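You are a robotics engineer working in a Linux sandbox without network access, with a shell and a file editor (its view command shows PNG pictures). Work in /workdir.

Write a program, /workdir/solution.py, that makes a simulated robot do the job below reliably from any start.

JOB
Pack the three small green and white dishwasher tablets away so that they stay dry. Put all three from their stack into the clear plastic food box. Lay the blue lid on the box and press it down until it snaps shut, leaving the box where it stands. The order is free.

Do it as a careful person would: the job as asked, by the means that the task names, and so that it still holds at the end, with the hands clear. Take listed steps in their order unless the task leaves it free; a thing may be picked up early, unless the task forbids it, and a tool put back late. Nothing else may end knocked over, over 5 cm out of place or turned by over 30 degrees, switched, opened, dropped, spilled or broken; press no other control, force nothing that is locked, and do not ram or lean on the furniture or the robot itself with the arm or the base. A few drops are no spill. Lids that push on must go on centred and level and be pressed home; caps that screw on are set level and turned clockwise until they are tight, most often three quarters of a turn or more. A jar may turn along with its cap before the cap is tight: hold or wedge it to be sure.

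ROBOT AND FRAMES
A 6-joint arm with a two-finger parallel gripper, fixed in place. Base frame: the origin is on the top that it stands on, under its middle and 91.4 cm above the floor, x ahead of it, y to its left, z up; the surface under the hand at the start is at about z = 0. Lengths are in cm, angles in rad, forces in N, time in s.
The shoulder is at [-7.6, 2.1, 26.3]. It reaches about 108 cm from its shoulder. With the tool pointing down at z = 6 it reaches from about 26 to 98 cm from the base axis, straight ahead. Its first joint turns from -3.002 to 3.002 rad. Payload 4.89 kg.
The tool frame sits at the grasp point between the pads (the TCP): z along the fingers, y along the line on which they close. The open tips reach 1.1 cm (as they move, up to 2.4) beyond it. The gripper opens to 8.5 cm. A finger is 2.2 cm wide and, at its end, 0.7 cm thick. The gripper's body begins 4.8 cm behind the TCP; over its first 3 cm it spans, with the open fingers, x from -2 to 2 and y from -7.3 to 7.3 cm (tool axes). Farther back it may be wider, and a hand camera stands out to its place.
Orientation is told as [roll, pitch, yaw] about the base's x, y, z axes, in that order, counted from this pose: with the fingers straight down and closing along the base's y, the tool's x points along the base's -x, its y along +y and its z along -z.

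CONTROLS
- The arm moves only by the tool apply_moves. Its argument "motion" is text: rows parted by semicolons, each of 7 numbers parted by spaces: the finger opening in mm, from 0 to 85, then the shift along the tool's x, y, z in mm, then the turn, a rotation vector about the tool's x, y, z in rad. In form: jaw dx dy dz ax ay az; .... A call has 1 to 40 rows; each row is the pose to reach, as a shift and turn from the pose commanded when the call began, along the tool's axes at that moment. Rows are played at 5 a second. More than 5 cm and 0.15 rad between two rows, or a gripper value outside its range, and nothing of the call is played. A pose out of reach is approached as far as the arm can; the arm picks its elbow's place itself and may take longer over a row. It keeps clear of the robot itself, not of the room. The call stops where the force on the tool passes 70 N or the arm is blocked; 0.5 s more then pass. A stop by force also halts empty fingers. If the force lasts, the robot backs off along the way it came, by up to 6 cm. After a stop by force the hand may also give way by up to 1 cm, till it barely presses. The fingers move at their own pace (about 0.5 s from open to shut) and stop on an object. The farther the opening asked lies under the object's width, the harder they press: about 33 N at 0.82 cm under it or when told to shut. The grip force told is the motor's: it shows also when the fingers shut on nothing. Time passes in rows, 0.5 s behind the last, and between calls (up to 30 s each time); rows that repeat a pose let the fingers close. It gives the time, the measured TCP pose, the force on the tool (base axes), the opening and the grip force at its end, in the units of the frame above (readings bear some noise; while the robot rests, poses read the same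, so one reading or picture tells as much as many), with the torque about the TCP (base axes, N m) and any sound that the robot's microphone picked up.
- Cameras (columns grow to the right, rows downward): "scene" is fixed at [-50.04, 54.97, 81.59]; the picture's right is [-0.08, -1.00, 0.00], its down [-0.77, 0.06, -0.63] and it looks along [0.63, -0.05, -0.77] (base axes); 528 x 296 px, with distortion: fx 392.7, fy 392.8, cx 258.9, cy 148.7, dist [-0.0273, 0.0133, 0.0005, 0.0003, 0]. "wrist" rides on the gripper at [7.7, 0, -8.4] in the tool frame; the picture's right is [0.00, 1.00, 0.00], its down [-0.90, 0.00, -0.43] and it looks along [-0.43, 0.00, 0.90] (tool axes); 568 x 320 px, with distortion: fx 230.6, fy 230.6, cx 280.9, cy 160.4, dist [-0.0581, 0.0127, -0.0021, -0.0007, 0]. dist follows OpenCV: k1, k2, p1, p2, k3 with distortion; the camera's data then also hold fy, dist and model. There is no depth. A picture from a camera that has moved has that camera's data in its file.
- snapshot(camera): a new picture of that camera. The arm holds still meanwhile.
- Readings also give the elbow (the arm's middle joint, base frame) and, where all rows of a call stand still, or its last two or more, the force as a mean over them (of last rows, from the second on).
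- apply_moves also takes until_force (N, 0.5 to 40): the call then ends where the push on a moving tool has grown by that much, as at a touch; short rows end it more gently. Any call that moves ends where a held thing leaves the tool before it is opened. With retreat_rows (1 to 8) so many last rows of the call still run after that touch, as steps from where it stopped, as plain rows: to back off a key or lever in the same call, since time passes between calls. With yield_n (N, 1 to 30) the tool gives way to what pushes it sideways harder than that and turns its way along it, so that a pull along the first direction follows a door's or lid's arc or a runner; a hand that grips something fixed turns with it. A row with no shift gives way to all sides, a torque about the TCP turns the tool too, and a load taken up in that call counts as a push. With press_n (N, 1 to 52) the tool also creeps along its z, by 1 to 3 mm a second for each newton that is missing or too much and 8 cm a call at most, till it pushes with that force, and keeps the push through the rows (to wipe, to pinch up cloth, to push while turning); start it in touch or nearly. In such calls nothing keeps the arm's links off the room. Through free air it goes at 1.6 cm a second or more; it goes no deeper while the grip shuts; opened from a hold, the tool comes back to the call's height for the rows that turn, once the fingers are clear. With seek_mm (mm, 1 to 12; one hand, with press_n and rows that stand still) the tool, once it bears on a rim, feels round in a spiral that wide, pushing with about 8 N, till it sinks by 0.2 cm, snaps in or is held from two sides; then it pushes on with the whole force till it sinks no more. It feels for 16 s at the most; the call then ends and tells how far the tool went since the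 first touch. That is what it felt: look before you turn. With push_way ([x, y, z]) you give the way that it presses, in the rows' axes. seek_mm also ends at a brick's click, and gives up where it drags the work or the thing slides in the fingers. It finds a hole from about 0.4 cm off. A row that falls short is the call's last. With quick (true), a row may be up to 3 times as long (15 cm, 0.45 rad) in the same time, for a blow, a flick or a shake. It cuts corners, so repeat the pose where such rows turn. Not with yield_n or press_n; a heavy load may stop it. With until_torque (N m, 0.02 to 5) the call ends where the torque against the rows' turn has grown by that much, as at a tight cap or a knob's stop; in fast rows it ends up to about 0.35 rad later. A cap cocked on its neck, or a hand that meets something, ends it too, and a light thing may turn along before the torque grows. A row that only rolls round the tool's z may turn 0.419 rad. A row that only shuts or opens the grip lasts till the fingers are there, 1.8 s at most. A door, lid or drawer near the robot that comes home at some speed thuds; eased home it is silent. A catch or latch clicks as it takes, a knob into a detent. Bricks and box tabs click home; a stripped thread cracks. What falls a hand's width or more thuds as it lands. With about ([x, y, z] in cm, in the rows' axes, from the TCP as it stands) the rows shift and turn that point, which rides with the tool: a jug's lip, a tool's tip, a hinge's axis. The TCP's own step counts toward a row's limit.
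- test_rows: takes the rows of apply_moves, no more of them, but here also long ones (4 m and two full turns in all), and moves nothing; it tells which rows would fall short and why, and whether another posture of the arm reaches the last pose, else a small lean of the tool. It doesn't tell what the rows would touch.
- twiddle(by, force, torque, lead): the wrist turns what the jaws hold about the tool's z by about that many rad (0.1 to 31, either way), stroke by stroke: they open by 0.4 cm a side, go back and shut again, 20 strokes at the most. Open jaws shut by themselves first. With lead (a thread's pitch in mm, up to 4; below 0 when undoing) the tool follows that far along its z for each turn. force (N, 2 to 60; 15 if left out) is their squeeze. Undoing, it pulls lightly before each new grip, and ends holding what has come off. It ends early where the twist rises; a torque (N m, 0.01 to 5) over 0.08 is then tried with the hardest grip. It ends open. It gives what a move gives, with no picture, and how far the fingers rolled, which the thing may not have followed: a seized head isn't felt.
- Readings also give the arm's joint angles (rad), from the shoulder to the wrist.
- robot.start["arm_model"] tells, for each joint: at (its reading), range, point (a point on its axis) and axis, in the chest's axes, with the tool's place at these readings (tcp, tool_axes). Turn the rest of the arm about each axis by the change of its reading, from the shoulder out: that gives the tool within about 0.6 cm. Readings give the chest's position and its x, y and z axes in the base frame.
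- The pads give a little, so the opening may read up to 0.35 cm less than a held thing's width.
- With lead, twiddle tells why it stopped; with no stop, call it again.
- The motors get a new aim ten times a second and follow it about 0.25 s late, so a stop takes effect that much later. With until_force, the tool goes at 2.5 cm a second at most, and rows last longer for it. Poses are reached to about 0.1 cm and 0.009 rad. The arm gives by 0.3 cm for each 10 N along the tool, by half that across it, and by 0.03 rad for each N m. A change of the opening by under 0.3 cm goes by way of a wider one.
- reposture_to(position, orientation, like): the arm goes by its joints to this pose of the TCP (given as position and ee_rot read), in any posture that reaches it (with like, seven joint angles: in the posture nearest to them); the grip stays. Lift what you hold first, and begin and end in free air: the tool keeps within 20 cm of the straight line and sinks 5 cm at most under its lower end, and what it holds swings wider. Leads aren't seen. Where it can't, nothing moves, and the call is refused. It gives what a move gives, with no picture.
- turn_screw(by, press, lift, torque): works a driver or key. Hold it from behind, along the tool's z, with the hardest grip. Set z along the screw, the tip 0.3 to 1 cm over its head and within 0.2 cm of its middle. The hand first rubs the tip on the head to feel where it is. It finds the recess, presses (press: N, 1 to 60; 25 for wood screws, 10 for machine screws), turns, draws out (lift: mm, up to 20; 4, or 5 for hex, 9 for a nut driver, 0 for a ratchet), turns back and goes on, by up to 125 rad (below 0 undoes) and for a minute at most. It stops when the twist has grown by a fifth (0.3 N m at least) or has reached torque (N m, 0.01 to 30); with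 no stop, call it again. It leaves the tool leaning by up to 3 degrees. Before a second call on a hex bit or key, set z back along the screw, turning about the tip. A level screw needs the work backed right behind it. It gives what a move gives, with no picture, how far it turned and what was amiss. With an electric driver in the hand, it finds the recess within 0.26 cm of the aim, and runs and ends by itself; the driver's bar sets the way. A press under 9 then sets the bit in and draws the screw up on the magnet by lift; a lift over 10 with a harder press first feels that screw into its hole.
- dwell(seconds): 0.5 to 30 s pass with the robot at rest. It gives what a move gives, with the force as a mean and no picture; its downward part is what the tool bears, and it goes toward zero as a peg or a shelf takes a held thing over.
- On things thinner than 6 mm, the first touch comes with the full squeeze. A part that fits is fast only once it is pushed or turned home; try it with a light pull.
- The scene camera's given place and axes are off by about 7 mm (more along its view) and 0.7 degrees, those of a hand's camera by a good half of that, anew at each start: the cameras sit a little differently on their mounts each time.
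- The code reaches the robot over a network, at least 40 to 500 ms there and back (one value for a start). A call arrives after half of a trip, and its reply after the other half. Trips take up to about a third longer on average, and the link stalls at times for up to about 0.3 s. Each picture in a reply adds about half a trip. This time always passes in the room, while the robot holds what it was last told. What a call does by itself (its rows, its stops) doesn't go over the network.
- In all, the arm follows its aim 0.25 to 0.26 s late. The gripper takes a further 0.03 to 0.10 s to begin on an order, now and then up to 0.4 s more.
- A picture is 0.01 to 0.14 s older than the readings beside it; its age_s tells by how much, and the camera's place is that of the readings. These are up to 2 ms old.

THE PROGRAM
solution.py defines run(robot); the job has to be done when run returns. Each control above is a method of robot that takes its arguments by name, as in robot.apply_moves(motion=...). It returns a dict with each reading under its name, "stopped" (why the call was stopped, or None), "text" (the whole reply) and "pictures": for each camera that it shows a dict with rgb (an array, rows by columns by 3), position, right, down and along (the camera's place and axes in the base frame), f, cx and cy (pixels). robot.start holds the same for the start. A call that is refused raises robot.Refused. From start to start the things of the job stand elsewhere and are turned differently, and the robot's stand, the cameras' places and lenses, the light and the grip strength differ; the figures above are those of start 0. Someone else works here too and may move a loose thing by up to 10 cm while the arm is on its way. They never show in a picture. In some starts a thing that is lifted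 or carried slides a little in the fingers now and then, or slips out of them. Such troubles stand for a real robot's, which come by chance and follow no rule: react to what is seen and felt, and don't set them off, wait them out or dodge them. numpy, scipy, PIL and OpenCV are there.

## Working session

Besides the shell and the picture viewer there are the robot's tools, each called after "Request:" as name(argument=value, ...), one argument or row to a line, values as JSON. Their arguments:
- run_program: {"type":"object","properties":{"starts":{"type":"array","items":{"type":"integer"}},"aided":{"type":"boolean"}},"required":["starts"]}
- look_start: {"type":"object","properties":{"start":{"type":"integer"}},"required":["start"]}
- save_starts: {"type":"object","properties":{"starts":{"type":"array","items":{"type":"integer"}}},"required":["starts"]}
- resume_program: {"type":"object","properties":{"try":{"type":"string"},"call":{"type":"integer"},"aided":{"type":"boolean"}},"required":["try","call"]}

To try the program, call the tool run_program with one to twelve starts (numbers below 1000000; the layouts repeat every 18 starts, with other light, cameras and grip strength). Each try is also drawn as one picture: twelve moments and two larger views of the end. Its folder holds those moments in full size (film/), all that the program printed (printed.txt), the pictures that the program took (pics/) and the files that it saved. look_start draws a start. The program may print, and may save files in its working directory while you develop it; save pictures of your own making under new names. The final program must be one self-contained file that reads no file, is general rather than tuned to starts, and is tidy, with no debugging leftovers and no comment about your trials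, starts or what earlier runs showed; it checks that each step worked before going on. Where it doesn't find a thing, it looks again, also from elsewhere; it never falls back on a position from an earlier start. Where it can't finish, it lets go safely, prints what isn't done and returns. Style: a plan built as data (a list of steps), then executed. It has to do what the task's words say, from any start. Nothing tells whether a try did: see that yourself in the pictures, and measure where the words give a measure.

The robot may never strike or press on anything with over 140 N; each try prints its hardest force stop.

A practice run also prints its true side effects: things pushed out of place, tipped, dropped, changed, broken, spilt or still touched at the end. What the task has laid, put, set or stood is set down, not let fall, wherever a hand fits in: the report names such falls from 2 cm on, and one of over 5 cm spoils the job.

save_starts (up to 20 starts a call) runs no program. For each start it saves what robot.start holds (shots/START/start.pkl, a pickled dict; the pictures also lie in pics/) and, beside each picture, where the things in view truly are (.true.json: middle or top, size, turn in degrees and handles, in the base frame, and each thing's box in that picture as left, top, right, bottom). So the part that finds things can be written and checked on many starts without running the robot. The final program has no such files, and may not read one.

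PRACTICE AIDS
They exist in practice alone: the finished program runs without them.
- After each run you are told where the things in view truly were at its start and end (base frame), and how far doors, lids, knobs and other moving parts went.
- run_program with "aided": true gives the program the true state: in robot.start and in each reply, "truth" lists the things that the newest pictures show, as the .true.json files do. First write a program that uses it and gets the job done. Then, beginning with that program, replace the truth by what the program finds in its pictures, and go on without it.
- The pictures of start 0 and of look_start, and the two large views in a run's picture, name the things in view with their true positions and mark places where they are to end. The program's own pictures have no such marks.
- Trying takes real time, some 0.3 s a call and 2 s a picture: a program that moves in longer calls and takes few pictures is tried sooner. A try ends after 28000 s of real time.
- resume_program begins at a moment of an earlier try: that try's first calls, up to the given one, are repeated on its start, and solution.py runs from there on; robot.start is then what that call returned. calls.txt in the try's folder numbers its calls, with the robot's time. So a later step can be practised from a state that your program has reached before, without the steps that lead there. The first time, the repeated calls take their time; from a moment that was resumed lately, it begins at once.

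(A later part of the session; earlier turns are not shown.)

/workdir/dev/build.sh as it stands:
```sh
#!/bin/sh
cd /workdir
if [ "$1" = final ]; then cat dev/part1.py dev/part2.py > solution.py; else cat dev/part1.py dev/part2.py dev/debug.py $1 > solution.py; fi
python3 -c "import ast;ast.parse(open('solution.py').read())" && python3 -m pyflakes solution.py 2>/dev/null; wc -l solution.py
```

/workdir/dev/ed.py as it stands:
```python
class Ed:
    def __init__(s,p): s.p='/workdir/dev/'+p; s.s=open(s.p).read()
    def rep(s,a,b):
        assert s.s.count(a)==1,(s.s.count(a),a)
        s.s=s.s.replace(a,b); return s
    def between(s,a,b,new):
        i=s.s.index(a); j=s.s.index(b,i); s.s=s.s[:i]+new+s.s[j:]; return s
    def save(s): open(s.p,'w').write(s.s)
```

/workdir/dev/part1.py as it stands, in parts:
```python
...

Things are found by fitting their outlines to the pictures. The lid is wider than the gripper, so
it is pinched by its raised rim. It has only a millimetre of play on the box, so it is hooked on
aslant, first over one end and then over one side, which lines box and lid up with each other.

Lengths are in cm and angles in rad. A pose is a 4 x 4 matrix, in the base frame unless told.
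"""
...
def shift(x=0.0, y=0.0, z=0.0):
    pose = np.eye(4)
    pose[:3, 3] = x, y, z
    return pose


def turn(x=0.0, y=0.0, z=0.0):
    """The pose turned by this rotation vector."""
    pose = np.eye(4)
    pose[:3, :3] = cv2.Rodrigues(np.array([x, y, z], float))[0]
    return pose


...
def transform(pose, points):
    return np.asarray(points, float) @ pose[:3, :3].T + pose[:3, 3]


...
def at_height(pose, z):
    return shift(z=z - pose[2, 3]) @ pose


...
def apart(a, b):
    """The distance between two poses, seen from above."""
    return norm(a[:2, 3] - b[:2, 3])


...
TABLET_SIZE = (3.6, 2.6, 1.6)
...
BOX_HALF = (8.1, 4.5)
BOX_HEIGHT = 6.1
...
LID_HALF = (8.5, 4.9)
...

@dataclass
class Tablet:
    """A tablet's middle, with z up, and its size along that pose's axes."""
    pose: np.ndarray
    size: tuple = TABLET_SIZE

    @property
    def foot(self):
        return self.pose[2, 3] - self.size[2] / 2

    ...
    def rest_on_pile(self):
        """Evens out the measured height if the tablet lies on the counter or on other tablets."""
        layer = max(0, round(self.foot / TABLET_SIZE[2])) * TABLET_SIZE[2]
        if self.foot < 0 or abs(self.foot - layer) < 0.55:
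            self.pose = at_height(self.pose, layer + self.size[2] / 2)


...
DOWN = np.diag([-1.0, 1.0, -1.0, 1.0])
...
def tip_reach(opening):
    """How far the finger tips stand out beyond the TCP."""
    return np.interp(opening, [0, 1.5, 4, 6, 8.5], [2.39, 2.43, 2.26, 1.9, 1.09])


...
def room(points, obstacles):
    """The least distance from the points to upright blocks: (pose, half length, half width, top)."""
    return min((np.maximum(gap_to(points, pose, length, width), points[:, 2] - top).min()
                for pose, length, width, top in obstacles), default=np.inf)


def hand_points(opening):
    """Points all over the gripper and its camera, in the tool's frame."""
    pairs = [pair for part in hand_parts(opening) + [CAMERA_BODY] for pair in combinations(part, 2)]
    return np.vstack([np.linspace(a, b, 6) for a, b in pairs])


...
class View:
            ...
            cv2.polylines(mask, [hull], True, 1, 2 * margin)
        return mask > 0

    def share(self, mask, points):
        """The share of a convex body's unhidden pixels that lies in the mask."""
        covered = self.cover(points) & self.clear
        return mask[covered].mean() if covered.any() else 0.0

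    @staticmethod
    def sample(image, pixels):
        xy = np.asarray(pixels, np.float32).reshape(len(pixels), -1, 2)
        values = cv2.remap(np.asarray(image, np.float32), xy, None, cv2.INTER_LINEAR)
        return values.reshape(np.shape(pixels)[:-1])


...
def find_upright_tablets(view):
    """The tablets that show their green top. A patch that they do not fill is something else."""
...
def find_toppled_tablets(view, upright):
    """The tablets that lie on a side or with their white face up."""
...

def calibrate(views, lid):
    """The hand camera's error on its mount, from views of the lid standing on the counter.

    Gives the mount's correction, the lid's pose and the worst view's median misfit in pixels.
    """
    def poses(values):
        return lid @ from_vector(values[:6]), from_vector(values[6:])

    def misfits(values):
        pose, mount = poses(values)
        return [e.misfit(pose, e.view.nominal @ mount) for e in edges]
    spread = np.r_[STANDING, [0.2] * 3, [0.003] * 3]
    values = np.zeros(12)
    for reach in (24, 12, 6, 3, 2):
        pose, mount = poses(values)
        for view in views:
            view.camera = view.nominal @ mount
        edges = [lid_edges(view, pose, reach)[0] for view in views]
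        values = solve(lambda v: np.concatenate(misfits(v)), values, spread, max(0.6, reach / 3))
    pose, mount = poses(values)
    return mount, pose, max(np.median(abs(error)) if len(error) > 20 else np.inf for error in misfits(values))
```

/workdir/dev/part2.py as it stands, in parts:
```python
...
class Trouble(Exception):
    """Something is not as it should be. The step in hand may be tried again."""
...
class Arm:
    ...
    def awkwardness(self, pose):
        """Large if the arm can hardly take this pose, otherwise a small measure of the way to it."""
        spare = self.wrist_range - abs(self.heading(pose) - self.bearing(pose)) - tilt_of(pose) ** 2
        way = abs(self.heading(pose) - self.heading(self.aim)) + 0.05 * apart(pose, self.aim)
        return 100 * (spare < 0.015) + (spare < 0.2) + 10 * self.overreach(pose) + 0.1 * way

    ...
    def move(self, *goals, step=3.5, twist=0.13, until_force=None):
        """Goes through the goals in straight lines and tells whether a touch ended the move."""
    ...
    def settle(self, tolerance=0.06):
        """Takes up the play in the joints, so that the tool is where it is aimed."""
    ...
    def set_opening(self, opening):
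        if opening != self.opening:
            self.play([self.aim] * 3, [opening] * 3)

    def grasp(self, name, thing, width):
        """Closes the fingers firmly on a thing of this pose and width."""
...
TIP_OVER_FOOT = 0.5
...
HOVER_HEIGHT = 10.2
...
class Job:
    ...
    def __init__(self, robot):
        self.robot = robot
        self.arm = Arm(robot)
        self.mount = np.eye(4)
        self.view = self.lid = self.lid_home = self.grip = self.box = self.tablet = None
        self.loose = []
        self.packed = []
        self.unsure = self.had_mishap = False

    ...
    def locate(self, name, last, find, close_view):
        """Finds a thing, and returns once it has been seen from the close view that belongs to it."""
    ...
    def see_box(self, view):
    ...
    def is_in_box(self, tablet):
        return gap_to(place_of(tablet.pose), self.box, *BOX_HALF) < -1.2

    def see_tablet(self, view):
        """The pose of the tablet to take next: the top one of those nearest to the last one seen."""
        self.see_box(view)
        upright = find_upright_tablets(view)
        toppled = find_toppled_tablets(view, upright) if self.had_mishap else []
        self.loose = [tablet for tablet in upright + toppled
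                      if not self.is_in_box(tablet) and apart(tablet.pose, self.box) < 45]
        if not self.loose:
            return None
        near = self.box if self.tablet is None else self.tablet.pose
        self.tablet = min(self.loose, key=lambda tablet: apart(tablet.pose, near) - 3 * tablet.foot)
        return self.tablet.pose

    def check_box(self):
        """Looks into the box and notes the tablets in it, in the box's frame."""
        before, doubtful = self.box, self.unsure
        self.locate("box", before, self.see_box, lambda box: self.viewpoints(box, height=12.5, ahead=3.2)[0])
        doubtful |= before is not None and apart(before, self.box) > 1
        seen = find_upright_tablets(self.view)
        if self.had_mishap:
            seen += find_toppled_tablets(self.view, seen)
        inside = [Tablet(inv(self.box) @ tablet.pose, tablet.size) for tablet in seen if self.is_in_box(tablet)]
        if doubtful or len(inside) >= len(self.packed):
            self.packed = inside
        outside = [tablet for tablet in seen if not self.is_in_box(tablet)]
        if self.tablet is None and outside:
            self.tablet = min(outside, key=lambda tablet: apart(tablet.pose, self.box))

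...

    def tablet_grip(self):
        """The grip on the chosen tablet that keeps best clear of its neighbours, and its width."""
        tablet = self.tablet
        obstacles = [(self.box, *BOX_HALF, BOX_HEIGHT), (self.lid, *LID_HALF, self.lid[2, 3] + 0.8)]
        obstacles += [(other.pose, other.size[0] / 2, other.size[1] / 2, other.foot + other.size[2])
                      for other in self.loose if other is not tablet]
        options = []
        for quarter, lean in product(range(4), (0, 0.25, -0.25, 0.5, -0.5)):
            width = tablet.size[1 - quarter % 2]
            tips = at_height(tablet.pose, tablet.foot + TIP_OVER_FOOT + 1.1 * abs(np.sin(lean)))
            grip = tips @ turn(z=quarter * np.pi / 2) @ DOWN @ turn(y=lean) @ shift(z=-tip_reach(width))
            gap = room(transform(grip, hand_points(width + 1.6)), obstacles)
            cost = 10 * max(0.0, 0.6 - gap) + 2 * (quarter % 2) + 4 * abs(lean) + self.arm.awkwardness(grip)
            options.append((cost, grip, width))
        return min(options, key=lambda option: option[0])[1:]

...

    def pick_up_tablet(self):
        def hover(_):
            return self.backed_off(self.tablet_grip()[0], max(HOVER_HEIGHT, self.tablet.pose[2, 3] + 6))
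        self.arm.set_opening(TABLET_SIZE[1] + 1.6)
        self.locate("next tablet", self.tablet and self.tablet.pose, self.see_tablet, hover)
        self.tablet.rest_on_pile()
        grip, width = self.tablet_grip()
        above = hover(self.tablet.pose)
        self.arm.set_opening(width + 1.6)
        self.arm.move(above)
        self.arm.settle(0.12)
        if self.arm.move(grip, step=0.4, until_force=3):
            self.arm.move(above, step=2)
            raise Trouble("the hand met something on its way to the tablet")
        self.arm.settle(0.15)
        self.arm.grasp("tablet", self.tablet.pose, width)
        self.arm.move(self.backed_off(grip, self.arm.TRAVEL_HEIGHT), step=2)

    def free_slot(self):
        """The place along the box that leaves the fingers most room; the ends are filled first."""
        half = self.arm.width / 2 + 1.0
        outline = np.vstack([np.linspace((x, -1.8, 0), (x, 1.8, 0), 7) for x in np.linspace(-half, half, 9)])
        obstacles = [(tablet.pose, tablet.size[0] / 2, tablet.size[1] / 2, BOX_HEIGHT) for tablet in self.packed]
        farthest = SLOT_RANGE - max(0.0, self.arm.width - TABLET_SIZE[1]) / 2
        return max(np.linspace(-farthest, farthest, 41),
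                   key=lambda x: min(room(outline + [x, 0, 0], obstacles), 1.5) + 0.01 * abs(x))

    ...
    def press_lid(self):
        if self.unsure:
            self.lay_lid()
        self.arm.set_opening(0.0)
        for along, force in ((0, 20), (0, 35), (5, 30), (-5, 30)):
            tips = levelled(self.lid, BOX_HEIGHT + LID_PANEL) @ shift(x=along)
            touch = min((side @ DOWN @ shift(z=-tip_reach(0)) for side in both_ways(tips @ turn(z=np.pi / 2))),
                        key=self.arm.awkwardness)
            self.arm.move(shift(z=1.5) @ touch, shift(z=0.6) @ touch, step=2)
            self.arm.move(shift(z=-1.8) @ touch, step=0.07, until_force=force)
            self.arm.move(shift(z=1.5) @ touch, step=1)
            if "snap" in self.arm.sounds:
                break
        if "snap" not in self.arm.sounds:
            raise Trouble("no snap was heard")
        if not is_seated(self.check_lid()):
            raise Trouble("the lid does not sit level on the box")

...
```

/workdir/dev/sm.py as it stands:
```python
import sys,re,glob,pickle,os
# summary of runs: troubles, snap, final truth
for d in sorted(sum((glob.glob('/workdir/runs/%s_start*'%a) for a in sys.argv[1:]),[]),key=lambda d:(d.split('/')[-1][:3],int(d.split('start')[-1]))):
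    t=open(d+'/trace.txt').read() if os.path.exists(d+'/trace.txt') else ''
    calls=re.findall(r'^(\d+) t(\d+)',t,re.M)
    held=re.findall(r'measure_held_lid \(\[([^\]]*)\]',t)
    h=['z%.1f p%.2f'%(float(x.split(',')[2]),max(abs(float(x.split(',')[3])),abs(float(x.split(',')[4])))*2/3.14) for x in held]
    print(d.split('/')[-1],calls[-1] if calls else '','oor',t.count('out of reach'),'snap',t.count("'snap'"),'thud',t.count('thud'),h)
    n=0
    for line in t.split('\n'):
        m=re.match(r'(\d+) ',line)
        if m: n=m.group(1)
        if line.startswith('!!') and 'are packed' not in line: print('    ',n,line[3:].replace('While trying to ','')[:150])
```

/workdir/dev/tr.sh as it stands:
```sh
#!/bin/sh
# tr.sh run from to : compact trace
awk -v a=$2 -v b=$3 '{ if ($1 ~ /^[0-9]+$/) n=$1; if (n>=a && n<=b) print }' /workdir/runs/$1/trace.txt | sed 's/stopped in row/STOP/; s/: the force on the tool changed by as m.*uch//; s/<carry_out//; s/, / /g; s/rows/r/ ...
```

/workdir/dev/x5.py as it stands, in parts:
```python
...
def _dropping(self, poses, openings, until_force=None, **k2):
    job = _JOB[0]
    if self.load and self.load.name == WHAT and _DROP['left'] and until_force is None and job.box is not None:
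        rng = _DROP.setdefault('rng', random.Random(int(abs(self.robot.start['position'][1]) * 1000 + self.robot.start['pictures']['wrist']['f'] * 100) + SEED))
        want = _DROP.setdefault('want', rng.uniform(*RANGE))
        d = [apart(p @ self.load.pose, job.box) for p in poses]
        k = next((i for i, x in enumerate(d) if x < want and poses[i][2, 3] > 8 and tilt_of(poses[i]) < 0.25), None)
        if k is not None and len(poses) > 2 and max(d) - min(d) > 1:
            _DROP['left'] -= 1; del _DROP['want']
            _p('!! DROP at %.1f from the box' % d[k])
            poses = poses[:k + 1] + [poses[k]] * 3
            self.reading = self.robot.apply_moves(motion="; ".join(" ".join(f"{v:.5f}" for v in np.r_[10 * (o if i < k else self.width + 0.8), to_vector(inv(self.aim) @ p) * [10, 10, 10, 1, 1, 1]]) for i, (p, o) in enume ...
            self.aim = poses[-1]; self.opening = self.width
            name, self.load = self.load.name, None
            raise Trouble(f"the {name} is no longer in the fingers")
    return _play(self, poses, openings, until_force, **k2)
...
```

```bash
cd /workdir && python3 dev/sm.py 028; dev/tr.sh 028_start1 140 224 230
```

```text
028_start0 ('84', '140') oor 0 snap 0 thud 0 []
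     28 DROP at 8.4 from the box
     29 put tablet 1 of 3 into the box: the tablet is no longer in the fingers.
     40 put tablet 1 of 3 into the box: the hand met something on its way to the tablet.
     50 put tablet 1 of 3 into the box: the hand met something on its way to the tablet.
     61 put tablet 1 of 3 into the box: the hand met something on its way to the tablet.
     72 put tablet 1 of 3 into the box: the hand met something on its way to the tablet.
     83 put tablet 1 of 3 into the box: the hand met something on its way to the tablet.
     84 Not done: put tablet 1 of 3 into the box; put tablet 2 of 3 into the box; put tablet 3 of 3 into the box; lay the lid on the box; press the lid until 
028_start1 ('262', '576') oor 0 snap 1 thud 0 ['z-0.6 p0.00', 'z-0.5 p0.00', 'z-1.0 p0.06', 'z-1.2 p0.07', 'z-1.2 p0.07', 'z-1.2 p0.07', 'z-0.5 p0.00', 'z-1.2 p0.07', 'z-1.2 p0.07']
     26 DROP at 12.7 from the box
     27 put tablet 1 of 3 into the box: the tablet is no longer in the fingers.
     39 DROP at 9.7 from the box
     40 put tablet 1 of 3 into the box: the tablet is no longer in the fingers.
     54 DROP at 12.4 from the box
     55 put tablet 1 of 3 into the box: the tablet is no longer in the fingers.
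     159 lay the lid on the box: the lid did not come down over the box's rim.
     197 lay the lid on the box: the lid did not come down over the box's rim.
     219 lay the lid on the box: the lid is no longer in the fingers.
028_start5 ('170', '316') oor 0 snap 1 thud 0 ['z-0.6 p0.00', 'z-0.6 p0.00', 'z-0.6 p0.01']
     26 DROP at 12.1 from the box
     27 put tablet 1 of 3 into the box: the tablet is no longer in the fingers.
     40 DROP at 8.8 from the box
     41 put tablet 1 of 3 into the box: the tablet is no longer in the fingers.
     54 DROP at 13.9 from the box
     55 put tablet 1 of 3 into the box: the tablet is no longer in the fingers.
028_start6 ('140', '289') oor 0 snap 1 thud 1 ['z-0.7 p0.02', 'z-0.6 p0.00', 'z-0.6 p0.00']
     25 DROP at 10.3 from the box
     26 put tablet 1 of 3 into the box: the tablet is no longer in the fingers.
     38 DROP at 4.2 from the box
     39 put tablet 1 of 3 into the box: the tablet is no longer in the fingers.
     52 DROP at 14.0 from the box
     53 put tablet 2 of 3 into the box: the tablet is no longer in the fingers.
140 PIC 41 wrist dish [-1.7 57.9 1.2] -70.0 t180 | dish [0.0 53.6 1.2] -160.0 t0 | dish [-3.1 62.3 1.2] -161.0 t0 | food [-1.5 58.0 3.0] -70.0 t0 | lid [4.0 88.0 1.8] -90.0 t0
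     see_lid (3.93 88.03 1.90 y89.7 t0.0)
141 t302 set_opening<pick_up_lid<lay_lid 3 r  [2.14 87.95 14.99] [0.0 0.003 3.138] [0.3 -0.3 -0.5] 5.74 0.2  
142 t307 move<travel<pick_up_lid 22 r  [3.16 81.93 12.9] [0.002 -0.002 0.33] [0.8 -0.3 0.0] 5.74 0.0  
143 t312 move<travel<pick_up_lid 17 r  [3.8 77.84 10.24] [-0.001 0.002 -1.58] [-0.6 -0.2 -0.4] 5.74 0.1  
144 t316 move<pick_up_lid<lay_lid 20 r 3 [3.86 77.83 2.48] [-0.001 0.002 -1.578] [0.5 0.3 -0.9] 5.74 0.1  
145 t320 move<ease_onto_tab<pick_up_lid 11 r  [3.9 78.94 2.44] [-0.001 0.002 -1.578] [0.3 -0.1 -0.1] 5.74 0.0  
146 t322 ease_onto_tab<pick_up_lid<lay_lid 7 r  [3.83 79.15 2.45] [-0.001 0.002 -1.58] [-0.4 0.4 0.6] 5.01 5.1  
147 t324 grasp<pick_up_lid<lay_lid 4 r  [3.83 79.14 2.46] [-0.001 0.002 -1.58] [-0.1 -0.6 0.8] 5.01 27.7  
148 t327 move<carry_lid<hook_lid_on 10 r  [3.84 79.21 11.09] [-0.001 0.0 -1.58] [0.3 -0.4 -0.6] 5.01 28.0  
149 PIC 42 wrist dish [-1.7 57.9 1.2] -70.0 t180 | dish [0.0 53.6 1.2] -160.0 t0 | dish [-3.1 62.3 1.2] -161.0 t0 | food [-1.5 58.0 3.0] -70.0 t0 | lid [3.9 88.2 10.4] -91.0 t0
     measure_held_lid ([-9.069 -0.025 -0.563 0.002 0.001 3.137] '(3.90 88.28 10.53 y89.2 t0.1)')
150 t331 move<carry_lid<hook_lid_on 13 r  [2.19 50.46 13.52] [-0.129 -0.124 -1.211] [0.2 -1.1 -0.3] 5.01 28.4  
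151 PIC 43 wrist dish [-1.7 57.9 1.2] -70.0 t180 | dish [0.0 53.6 1.2] -160.0 t0 | dish [-3.1 62.3 1.2] -161.0 t0 | food [-1.5 58.0 3.0] -70.0 t0 | lid [-1.0 58.8 11.8] -70.0 t10
     measure_held_lid ([-9.123 -0.003 -0.518 -0.0 0.0 3.137] '(-1.04 58.85 11.88 y-70.6 t10.2)')
152 t333 move<hook_lid_on<lay_lid 4 r  [2.17 50.39 11.37] [-0.129 -0.124 -1.211] [0.8 0.2 0.3] 5.01 28.0  
153 t334 settle<hook_lid_on<lay_lid 1 r  [2.21 50.47 11.35] [-0.136 -0.12 -1.22] [-0.2 -0.2 0.6] 5.01 28.1  
154 t335 settle<hook_lid_on<lay_lid 1 r  [2.1 50.46 11.33] [-0.131 -0.114 -1.211] [-0.6 0.1 -0.1] 5.01 28.1  
155 t336 settle<hook_lid_on<lay_lid 1 r  [2.14 50.45 11.33] [-0.131 -0.114 -1.211] [0.6 0.4 -0.4] 5.01 28.0  
156 t340 move<follow<<genexpr> 15 r 1.2 [2.18 50.5 9.76] [-0.129 -0.117 -1.211] [0.7 0.1 -0.1] 5.01 27.4  
157 t342 move<follow<<genexpr> 5 r 3 [2.43 49.87 9.73] [-0.129 -0.119 -1.209] [-0.7 0.6 1.0] 5.01 28.0  
158 t345 move<follow<<genexpr> 11 r 1.2 [2.4 49.52 8.75] [-0.127 -0.061 -1.22] [-0.1 -0.2 1.7] 5.01 28.1 STOP 7 a 
159 PIC 44 wrist dish [-1.2 57.4 1.2] -70.0 t180 | dish [0.4 53.1 1.2] -160.0 t0 | dish [-2.7 61.8 1.2] -161.0 t0 | food [-1.1 57.5 3.0] -70.0 t0 | lid [-0.8 57.9 7.1] -70.0 t10
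     measure_held_lid ([-9.162 -0.0 -1.049 -0.095 0.0 3.134] '(-0.85 58.00 7.15 y-70.7 t10.1)')
!! While trying to lay the lid on the box: the lid did not come down over the box's rim.
160 t348 move<carry_lid<put_back 6 r  [2.42 49.58 13.51] [-0.127 -0.061 -1.22] [-0.5 0.1 -0.1] 5.01 28.1  
161 t351 move<carry_lid<put_back 14 r  [7.01 79.33 11.22] [-0.002 0.066 -1.244] [-0.4 -0.3 -0.2] 5.01 28.2  
162 t356 move<put_back<recover 20 r 2 [6.97 79.33 3.45] [-0.002 0.073 -1.245] [0.0 0.0 0.8] 5.01 27.2  
163 t360 move<put_back<recover 11 r 1.5 [6.97 79.34 2.42] [-0.002 0.073 -1.246] [0.1 -0.7 -0.3] 5.01 28.2 STOP 11  
164 t362 release<let_go<put_back 6 r  [6.97 79.34 2.41] [-0.002 0.073 -1.246] [-0.2 -0.7 -0.3] 5.56 0.1  
165 t365 move<let_go<put_back 9 r  [7.37 78.37 12.44] [-0.002 0.073 -1.246] [-0.6 0.7 0.2] 5.56 0.2  
166 t366 move<rise<recover 5 r  [7.38 78.4 19.99] [-0.003 0.068 -1.246] [-0.3 0.1 0.6] 5.56 0.1  
167 t370 move<travel<locate 12 r  [2.63 88.08 21.95] [-0.007 -0.005 0.025] [-0.7 -0.4 0.1] 5.56 0.0  
168 PIC 45 wrist dish [-1.2 57.4 1.2] -70.0 t180 | dish [0.4 53.1 1.2] -160.0 t0 | dish [-2.7 61.8 1.2] -161.0 t0 | food [-1.1 57.5 3.0] -70.0 t0 | lid [4.0 88.0 1.8] -72.0 t0
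     see_lid (3.93 88.07 1.90 y-71.9 t0.0)
169 t372 move<travel<locate 4 r  [5.5 88.6 15.0] [-0.005 -0.004 0.319] [0.3 0.4 -0.2] 5.56 0.1  
170 PIC 46 wrist dish [-1.2 57.4 1.2] -70.0 t180 | dish [0.4 53.1 1.2] -160.0 t0 | dish [-2.7 61.8 1.2] -161.0 t0 | food [-1.1 57.5 3.0] -70.0 t0 | lid [4.0 88.0 1.8] -72.0 t0
     see_lid (3.94 88.05 1.90 y-71.7 t0.0)
171 t376 move<travel<locate 10 r  [2.77 59.43 12.55] [-0.006 0.0 0.337] [-0.2 0.2 0.2] 5.56 0.1  
172 PIC 47 wrist dish [-1.2 57.4 1.2] -70.0 t180 | dish [0.4 53.1 1.2] -160.0 t0 | dish [-2.7 61.8 1.2] -161.0 t0 | food [-1.1 57.5 3.0] -70.0 t0 | lid [4.0 88.0 1.8] -72.0 t0
     see_box (-1.14 57.47 -0.00 y-70.6 t0.0)
     check_box ['(4.63 0.05 1.31 y89.8 t0.0)' '(-4.68 0.03 1.13 y-89.9 t0.0)' '(-0.00 0.28 1.45 y0.2 t0.0)']
173 t380 move<travel<locate 10 r  [5.53 88.63 14.91] [-0.009 -0.003 0.318] [0.4 0.7 -0.1] 5.56 0.1  
174 PIC 48 wrist dish [-1.2 57.4 1.2] -70.0 t180 | dish [0.4 53.1 1.2] -160.0 t0 | dish [-2.7 61.8 1.2] -161.0 t0 | food [-1.1 57.5 3.0] -70.0 t0 | lid [4.0 88.0 1.8] -72.0 t0
     see_lid (3.95 88.04 1.90 y-71.8 t0.0)
175 t382 set_opening<pick_up_lid<lay_lid 3 r  [5.53 88.61 14.91] [-0.009 -0.003 0.318] [-0.2 0.0 0.6] 5.84 0.1  
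176 t386 move<travel<pick_up_lid 15 r  [7.12 78.42 10.24] [0.002 -0.003 -1.252] [0.0 -0.1 0.3] 5.84 0.0  
177 t391 move<pick_up_lid<lay_lid 20 r 3 [7.2 78.38 2.46] [0.002 -0.005 -1.252] [0.8 -0.5 -0.1] 5.84 0.1  
178 t392 settle<pick_up_lid<lay_lid 1 r  [7.05 78.43 2.51] [0.002 -0.003 -1.252] [-0.1 -0.2 0.7] 5.84 0.0  
179 t393 settle<pick_up_lid<lay_lid 1 r  [7.14 78.4 2.49] [0.002 -0.003 -1.252] [0.0 0.2 -0.8] 5.84 0.0  
180 t396 move<ease_onto_tab<pick_up_lid 11 r  [6.79 79.43 2.44] [-0.005 0.0 -1.251] [0.7 0.2 -0.3] 5.84 0.1  
181 t399 ease_onto_tab<pick_up_lid<lay_lid 7 r  [6.74 79.66 2.47] [-0.007 0.0 -1.251] [-0.1 0.0 0.4] 4.99 8.2  
182 t401 grasp<pick_up_lid<lay_lid 4 r  [6.74 79.66 2.48] [-0.007 0.0 -1.251] [0.2 -0.2 -0.2] 4.99 27.9  
183 t404 move<carry_lid<hook_lid_on 10 r  [6.85 79.64 11.05] [-0.007 0.0 -1.251] [-0.1 0.0 -0.2] 4.99 27.8  
184 PIC 49 wrist dish [-1.2 57.4 1.2] -70.0 t180 | dish [0.4 53.1 1.2] -160.0 t0 | dish [-2.7 61.8 1.2] -161.0 t0 | food [-1.1 57.5 3.0] -70.0 t0 | lid [3.9 88.3 9.8] -72.0 t4
     measure_held_lid ([-9.173 -0.046 -1.169 -0.114 0.002 3.135] '(3.92 88.33 9.88 y-71.9 t4.2)')
185 t408 move<carry_lid<hook_lid_on 14 r  [2.58 49.85 13.55] [-0.131 -0.044 -1.227] [0.4 0.4 0.0] 4.99 28.1  
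186 PIC 50 wrist dish [-1.2 57.4 1.2] -70.0 t180 | dish [0.4 53.1 1.2] -160.0 t0 | dish [-2.7 61.8 1.2] -161.0 t0 | food [-1.1 57.5 3.0] -70.0 t0 | lid [-0.6 58.3 11.9] -70.0 t10
     measure_held_lid ([-9.192 -0.037 -1.21 -0.113 0.001 3.137] '(-0.68 58.38 11.95 y-70.8 t10.1)')
187 t410 move<hook_lid_on<lay_lid 4 r  [2.68 49.82 11.44] [-0.131 -0.044 -1.227] [0.9 1.0 0.1] 4.99 27.9  
188 t411 settle<hook_lid_on<lay_lid 1 r  [2.65 49.82 11.32] [-0.131 -0.044 -1.227] [0.5 0.4 -0.5] 4.99 27.7  
189 t412 settle<hook_lid_on<lay_lid 1 r  [2.67 49.85 11.39] [-0.134 -0.05 -1.218] [-0.1 0.5 0.5] 4.99 27.7  
190 t414 settle<hook_lid_on<lay_lid 1 r  [2.66 49.84 11.38] [-0.124 -0.049 -1.227] [-0.5 -0.1 -0.5] 4.99 28.0  
191 t417 move<follow<<genexpr> 15 r 1.2 [2.73 49.9 9.67] [-0.122 -0.049 -1.227] [-0.2 0.4 0.2] 4.99 29.0  
192 t419 move<follow<<genexpr> 5 r 3 [2.93 49.25 9.73] [-0.122 -0.049 -1.229] [-1.2 0.8 -0.1] 4.99 28.4  
193 t423 move<follow<<genexpr> 11 r 1.2 [2.88 48.66 7.74] [-0.128 0.063 -1.245] [0.3 0.5 0.4] 4.99 28.2 STOP 11  
194 t425 move<follow<<genexpr> 6 r 3 [2.49 48.62 7.68] [-0.122 0.069 -1.234] [-1.0 0.6 0.7] 4.99 28.3 STOP 4 a 
195 t426 move<follow<<genexpr> 12 r 1.2 [2.5 48.58 7.63] [-0.122 0.068 -1.234] [0.6 0.4 -1.0] 4.99 28.1 STOP 2 a 
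196 t429 move<follow<hook_lid_on 26 r 1.2 [2.4 48.48 7.33] [-0.091 0.073 -1.232] [1.0 0.6 0.6] 4.99 28.1 STOP 8 a 
197 PIC 51 wrist dish [-1.1 57.0 1.2] -70.0 t180 | dish [0.6 52.6 1.2] -160.0 t0 | dish [-2.6 61.4 1.2] -160.0 t0 | food [-0.9 57.0 3.0] -70.0 t0 | lid [-0.8 57.1 6.7] -70.0 t5
     measure_held_lid ([-9.17 -0.03 -1.181 -0.114 0.001 3.137] '(-0.80 57.14 6.83 y-70.3 t5.2)')
!! While trying to lay the lid on the box: the lid did not come down over the box's rim.
198 t432 move<carry_lid<put_back 6 r  [2.37 48.46 11.49] [-0.082 0.068 -1.232] [-0.7 0.8 0.4] 4.99 28.9  
199 t436 move<carry_lid<put_back 14 r  [6.96 79.31 11.12] [0.009 0.072 -1.246] [-0.7 -0.9 0.0] 4.99 28.7  
200 t440 move<put_back<recover 20 r 2 [6.99 79.25 3.29] [0.009 0.072 -1.246] [-0.1 0.3 0.0] 4.99 28.1  
201 t443 move<put_back<recover 11 r 1.5 [6.99 79.26 2.46] [0.009 0.073 -1.246] [-0.1 0.1 -0.9] 4.99 28.0 STOP 10  
202 t446 release<let_go<put_back 6 r  [6.98 79.25 2.44] [0.007 0.073 -1.248] [-0.1 0.1 0.4] 5.54 0.2  
203 t448 move<let_go<put_back 9 r  [7.42 78.24 12.53] [0.007 0.073 -1.248] [0.1 0.7 -0.2] 5.54 0.0  
204 t450 move<rise<recover 5 r  [7.39 78.22 19.99] [0.007 0.073 -1.248] [0.5 0.0 -0.2] 5.54 0.1  
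205 t454 move<travel<locate 12 r  [2.71 88.03 22.02] [0.0 -0.002 0.023] [-0.7 0.4 -0.5] 5.54 0.1  
206 PIC 52 wrist dish [-1.1 57.0 1.2] -70.0 t180 | dish [0.6 52.6 1.2] -160.0 t0 | dish [-2.6 61.4 1.2] -160.0 t0 | food [-0.9 57.0 3.0] -70.0 t0 | lid [4.1 87.9 1.8] -71.0 t0
     see_lid (3.98 87.95 1.90 y-71.8 t0.0)
207 t456 move<travel<locate 4 r  [5.7 88.48 14.91] [-0.005 0.001 0.314] [0.7 0.6 -0.2] 5.54 0.1  
208 PIC 53 wrist dish [-1.1 57.0 1.2] -70.0 t180 | dish [0.6 52.6 1.2] -160.0 t0 | dish [-2.6 61.4 1.2] -160.0 t0 | food [-0.9 57.0 3.0] -70.0 t0 | lid [4.1 87.9 1.8] -71.0 t0
     see_lid (4.00 87.95 1.90 y-71.7 t0.0)
209 t460 move<travel<locate 10 r  [3.05 59.0 12.59] [0.004 0.002 0.332] [-0.3 0.2 -0.2] 5.54 0.0  
210 PIC 54 wrist dish [-1.1 57.0 1.2] -70.0 t180 | dish [0.6 52.6 1.2] -160.0 t0 | dish [-2.6 61.4 1.2] -160.0 t0 | food [-0.9 57.0 3.0] -70.0 t0 | lid [4.1 87.9 1.8] -71.0 t0
     see_box (-1.01 57.08 -0.00 y-70.3 t0.0)
     check_box ['(-4.69 0.04 1.14 y89.9 t0.0)' '(4.60 0.06 1.37 y89.9 t0.0)' '(-0.02 0.27 1.39 y0.4 t0.0)']
211 t464 move<travel<locate 10 r  [5.65 88.48 14.89] [0.0 0.0 0.321] [0.1 -0.7 -0.7] 5.54 0.1  
212 PIC 55 wrist dish [-1.1 57.0 1.2] -70.0 t180 | dish [0.6 52.6 1.2] -160.0 t0 | dish [-2.6 61.4 1.2] -160.0 t0 | food [-0.9 57.0 3.0] -70.0 t0 | lid [4.1 87.9 1.8] -71.0 t0
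     see_lid (3.99 87.96 1.90 y-71.7 t0.0)
213 t466 set_opening<pick_up_lid<lay_lid 3 r  [5.65 88.48 14.92] [0.002 -0.002 0.312] [0.7 -0.1 -0.4] 5.84 0.0  
214 t470 move<travel<pick_up_lid 15 r  [7.29 78.34 10.18] [0.0 -0.002 -1.251] [0.5 -0.5 0.4] 5.84 0.0  
215 t475 move<pick_up_lid<lay_lid 20 r 3 [7.21 78.34 2.51] [0.0 -0.002 -1.251] [0.0 0.3 -0.1] 5.84 0.0  
216 t478 move<ease_onto_tab<pick_up_lid 11 r  [6.95 79.39 2.47] [0.0 -0.002 -1.251] [1.3 -0.6 -0.6] 5.84 0.1  
217 t480 ease_onto_tab<pick_up_lid<lay_lid 7 r  [6.87 79.59 2.48] [0.0 -0.002 -1.251] [0.5 -0.8 -0.4] 5.03 5.9  
218 t482 grasp<pick_up_lid<lay_lid 4 r  [6.82 79.6 2.49] [0.0 -0.002 -1.251] [0.5 0.2 1.1] 5.03 27.8  
219 t485 move<carry_lid<hook_lid_on 10 r  [6.83 79.64 10.74] [0.0 0.0 -1.251] [-0.7 -0.2 0.8] 3.76 0.1 STOP 10: the held thing left the tool; the command 
!! While trying to lay the lid on the box: the lid is no longer in the fingers.
220 t487 move<rise<recover 6 r  [6.81 79.56 20.05] [0.0 0.0 -1.251] [0.1 0.4 -1.0] 3.76 0.1  
221 t490 move<travel<locate 11 r  [2.68 87.87 21.97] [0.0 0.0 0.024] [-0.7 0.4 0.6] 3.76 0.2  
222 PIC 56 wrist dish [-1.1 57.0 1.2] -70.0 t180 | dish [0.6 52.6 1.2] -160.0 t0 | dish [-2.6 61.4 1.2] -160.0 t0 | food [-0.9 57.0 3.0] -70.0 t0 | lid [3.9 88.2 1.8] -72.0 t0
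     see_lid (3.82 88.20 1.90 y-72.0 t0.0)
223 t493 move<travel<locate 4 r  [5.34 88.71 14.98] [0.004 -0.002 0.313] [0.5 -0.2 1.0] 3.76 0.1  
224 PIC 57 wrist dish [-1.1 57.0 1.2] -70.0 t180 | dish [0.6 52.6 1.2] -160.0 t0 | dish [-2.6 61.4 1.2] -160.0 t0 | food [-0.9 57.0 3.0] -70.0 t0 | lid [3.9 88.2 1.8] -72.0 t0
     see_lid (3.83 88.21 1.90 y-71.9 t0.0)
```

Request:
run_program(
  starts=[18,19],
)

```text
start 18: the program ran to its end; ended at 225 s after 127 calls; force stops 0; side effects: none; picture: runs/029_start18/film.png
truly, at the start (base frame, cm): dishwasher tablet middle [4.0, 40.0, 4.0], turned -90.0 degrees; food box top [1.1, 57.0, 0.4], turned -61.0 degrees; dishwasher tablet middle [4.0, 40.0, 2.4], turned -90.0 degrees; dishwasher tablet middle [4.0, 40.0, 0.8], turned -90.0 degrees; food box middle [1.1, 57.0, 3.0], turned -61.0 degrees; dinner plate middle [29.5, 58.5, 1.3], turned -90.0 degrees; kettle lid middle [55.1, 63.4, 21.5], turned to -0.0 degrees (shut 0.0, open 82.0); teacup middle [31.5, 38.5, 3.1], turned 160.0 degrees; kettle switch middle [45.4, 58.2, 3.8], turned to 0.0 degrees (shut 0.0, open 14.0); cereal bowl middle [25.0, 81.0, 3.4], turned -90.0 degrees; kettle middle [55.0, 60.6, 11.4], turned -90.0 degrees; tumbler middle [41.0, 75.0, 4.6], turned -90.0 degrees; mug middle [32.5, 25.0, 4.8], turned 110.0 degrees
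truly, at the end (base frame, cm): food box middle [1.1, 56.3, 3.0], turned -61.0 degrees; lid middle [1.1, 56.3, 5.9], turned -61.0 degrees; dinner plate middle [29.5, 58.5, 1.3], turned -90.0 degrees; cereal bowl middle [25.0, 81.0, 3.4], turned -90.0 degrees; teacup middle [31.5, 38.5, 3.1], turned 160.0 degrees; dish brush middle [19.5, 27.0, 2.0], turned -87.0 degrees
truly, parts that move: kettle lid turns from 0 (shut) to 82 (open) degrees: -0 at the start, -0 to -0 on the way, -0 at the end; kettle switch turns from 0 (shut) to 14 (open) degrees: 0 at the start, 0 to 0 on the way, 0 at the end; kitchen scale tare button slides from 0 (shut) to 2 (open) mm: -0 at the start, -0 to -0 on the way, -0 at the end; end drawer slides from 0 (shut) to 420 (open) mm: 0 at the start, 0 to 0 on the way, 0 at the end; dial turns from 0 (shut) to 355 (open) degrees: 0 at the start, 0 to 0 on the way, 0 at the end; dishwasher start button slides from 0 (shut) to 2 (open) mm: -0 at the start, -0 to -0 on the way, -0 at the end; top drawer slides from 0 (shut) to 420 (open) mm: 0 at the start, 0 to 0 on the way, 0 at the end
While trying to lay the lid on the box: the lid is no longer in the fingers.
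The tablets are packed and the lid is shut.

start 19: the program ran to its end; ended at 195 s after 107 calls; force stops 0; side effects: none; picture: runs/029_start19/film.png
truly, at the start (base frame, cm): dishwasher tablet middle [4.0, 45.0, 4.0], turned -90.0 degrees; food box top [-1.4, 57.7, 0.4], turned -70.0 degrees; dishwasher tablet middle [4.0, 45.0, 2.4], turned -90.0 degrees; dishwasher tablet middle [4.0, 45.0, 0.8], turned -90.0 degrees; food box middle [-1.4, 57.7, 3.0], turned -70.0 degrees
truly, at the end (base frame, cm): food box middle [-1.5, 57.1, 3.0], turned -71.0 degrees; lid middle [-1.5, 57.1, 5.9], turned -71.0 degrees; dinner plate middle [29.5, 63.5, 1.3], turned -90.0 degrees; teacup middle [31.5, 43.5, 3.1], turned 160.0 degrees; dish brush middle [19.5, 32.0, 2.0], turned -87.0 degrees; cereal bowl middle [25.0, 86.0, 3.4], turned -90.0 degrees
truly, parts that move: kitchen scale tare button slides from 0 (shut) to 2 (open) mm: -0 at the start, -0 to -0 on the way, -0 at the end; end drawer slides from 0 (shut) to 420 (open) mm: 0 at the start, 0 to 0 on the way, 0 at the end; dial turns from 0 (shut) to 355 (open) degrees: 0 at the start, 0 to 0 on the way, 0 at the end; kettle switch turns from 0 (shut) to 14 (open) degrees: 0 at the start, 0 to 0 on the way, 0 at the end
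The tablets are packed and the lid is shut.
```

```bash
cd /workdir/dev && cp part1.py part1_029.py && cp part2.py part2_029.py && python3 - <<'E'
from ed import Ed
e=Ed('part2.py')
e.rep('''        self.loose = []
        self.packed = []
''','''        self.loose, self.packed, self.tried_grips = [], [], []
''')
e.between('''    def see_tablet(self, view):''','''    def check_box(self):''','''    def see_tablet(self, view):
        """The pose of the tablet to take next: one that lies on top, is easy to grip and is near the last one."""
        def cost(tablet):
            buried = any(other.foot > tablet.foot + 0.8 and apart(other.pose, tablet.pose) < 2.6 for other in self.loose)
            return self.tablet_grip(tablet).cost + 50 * buried + apart(tablet.pose, near) - 3 * tablet.foot
        self.see_box(view)
        self.loose = [tablet for tablet in find_tablets(view, self.had_mishap)
                      if not self.is_in_box(tablet) and apart(tablet.pose, self.box) < 45]
        if not self.loose:
            return None
        near = self.box if self.tablet is None else self.tablet.pose
        self.tablet = min(self.loose, key=cost)
        return self.tablet.pose

''')
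e.rep('''        seen = find_upright_tablets(self.view)
        if self.had_mishap:
            seen += find_toppled_tablets(self.view, seen)
''','''        seen = find_tablets(self.view, self.had_mishap)
''')
e.between('''    def tablet_grip(self):''','''    @staticmethod
    def backed_off''','''    def tablet_grip(self, tablet):
        """The grip that keeps best clear of the tablet's neighbours and has not failed before."""
        obstacles = [(self.box, *BOX_HALF, BOX_HEIGHT), (self.lid, *LID_HALF, self.lid[2, 3] + 0.8)]
        obstacles += [(other.pose, other.size[0] / 2, other.size[1] / 2, other.foot + other.size[2])
                      for other in self.loose if other is not tablet]
        options = []
        for quarter, lean in product(range(4), (0, 0.25, -0.25, 0.5, -0.5)):
            width = tablet.size[1 - quarter % 2]
            tips = at_height(tablet.pose, tablet.foot + TIP_OVER_FOOT + 1.1 * abs(np.sin(lean)))
            pose = tips @ turn(z=quarter * np.pi / 2) @ DOWN @ turn(y=lean) @ shift(z=-tip_reach(width))
            gap = room(transform(pose, hand_points(width + 1.6)), obstacles)
            failures = sum(apart(pose, old) < 1.6 and abs(pose[:3, 1] @ old[:3, 1]) > 0.85 for old in self.tried_grips)
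            cost = 10 * max(0.0, 0.6 - gap) + 15 * failures + 2 * (quarter % 2) + 4 * abs(lean)
            options.append(TabletGrip(pose, width, cost + self.arm.awkwardness(pose)))
        return min(options, key=lambda grip: grip.cost)

''')
e.between('''    def pick_up_tablet(self):''','''    def free_slot(self):''','''    def pick_up_tablet(self):
        def hover(pose):
            return self.backed_off(self.tablet_grip(self.tablet).pose, max(HOVER_HEIGHT, pose[2, 3] + 6))
        self.arm.set_opening(TABLET_SIZE[1] + 1.6)
        self.locate("next tablet", self.tablet and self.tablet.pose, self.see_tablet, hover)
        self.tablet.rest_on_pile()
        grip, above = self.tablet_grip(self.tablet), hover(self.tablet.pose)
        self.tried_grips.append(grip.pose)
        self.arm.set_opening(grip.width + 1.6)
        self.arm.move(above)
        self.arm.settle(0.12)
        if self.arm.move(grip.pose, step=0.4, until_force=3):
            self.arm.move(above, step=2)
            raise Trouble("the hand met something on its way to the tablet")
        self.arm.settle(0.15)
        self.arm.grasp("tablet", self.tablet.pose, grip.width)
        self.tried_grips.clear()
        self.arm.move(self.backed_off(grip.pose, self.arm.TRAVEL_HEIGHT), step=2)

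''')
e.rep('''@dataclass
class LidGrip:''','''@dataclass
class TabletGrip:
    pose: np.ndarray
    width: float
    cost: float


@dataclass
class LidGrip:''')
e.rep('''            self.arm.move(shift(z=1.5) @ touch, shift(z=0.6) @ touch, step=2)
            self.arm.move(shift(z=-1.8) @ touch, step=0.07, until_force=force)
            self.arm.move(shift(z=1.5) @ touch, step=1)
            if "snap" in self.arm.sounds:
                break
''','''            self.arm.move(shift(z=1.5) @ touch, step=2)
            felt = self.arm.move(shift(z=-1.8) @ touch, step=0.085, until_force=force)
            self.arm.move(shift(z=1.5) @ touch, step=1)
            if "snap" in self.arm.sounds or not felt:
                break
''')
e.save()
e=Ed('part1.py')
e.rep('''def calibrate(views, lid):''','''def find_tablets(view, toppled_too):
    upright = find_upright_tablets(view)
    return upright + (find_toppled_tablets(view, upright) if toppled_too else [])


def calibrate(views, lid):''')
e.rep('''Things are found by fitting their outlines to the pictures. The lid is wider than the gripper, so
it is pinched by its raised rim. It has only a millimetre of play on the box, so it is hooked on
aslant, first over one end and then over one side, which lines box and lid up with each other.
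''','''Things are found by fitting their outlines to the pictures. The lid is wider than the gripper, so
it is pinched by one of its end tabs, or by its raised rim where no tab can be reached. It has only
a millimetre of play on the box, so it is hooked on aslant, first over one end and then over one
side, which lines box and lid up with each other. Then the closed fingers press on its middle.
''')
e.save()
E
(echo; echo "WHAT='tablet'; DROPS=3; RANGE=(4,16); SEED=0"; sed 's/ and tilt_of(poses\[i\]) < 0.25//' x5.py) > x5a.py; ./build.sh dev/x5a.py
```

```text
1271 solution.py
```

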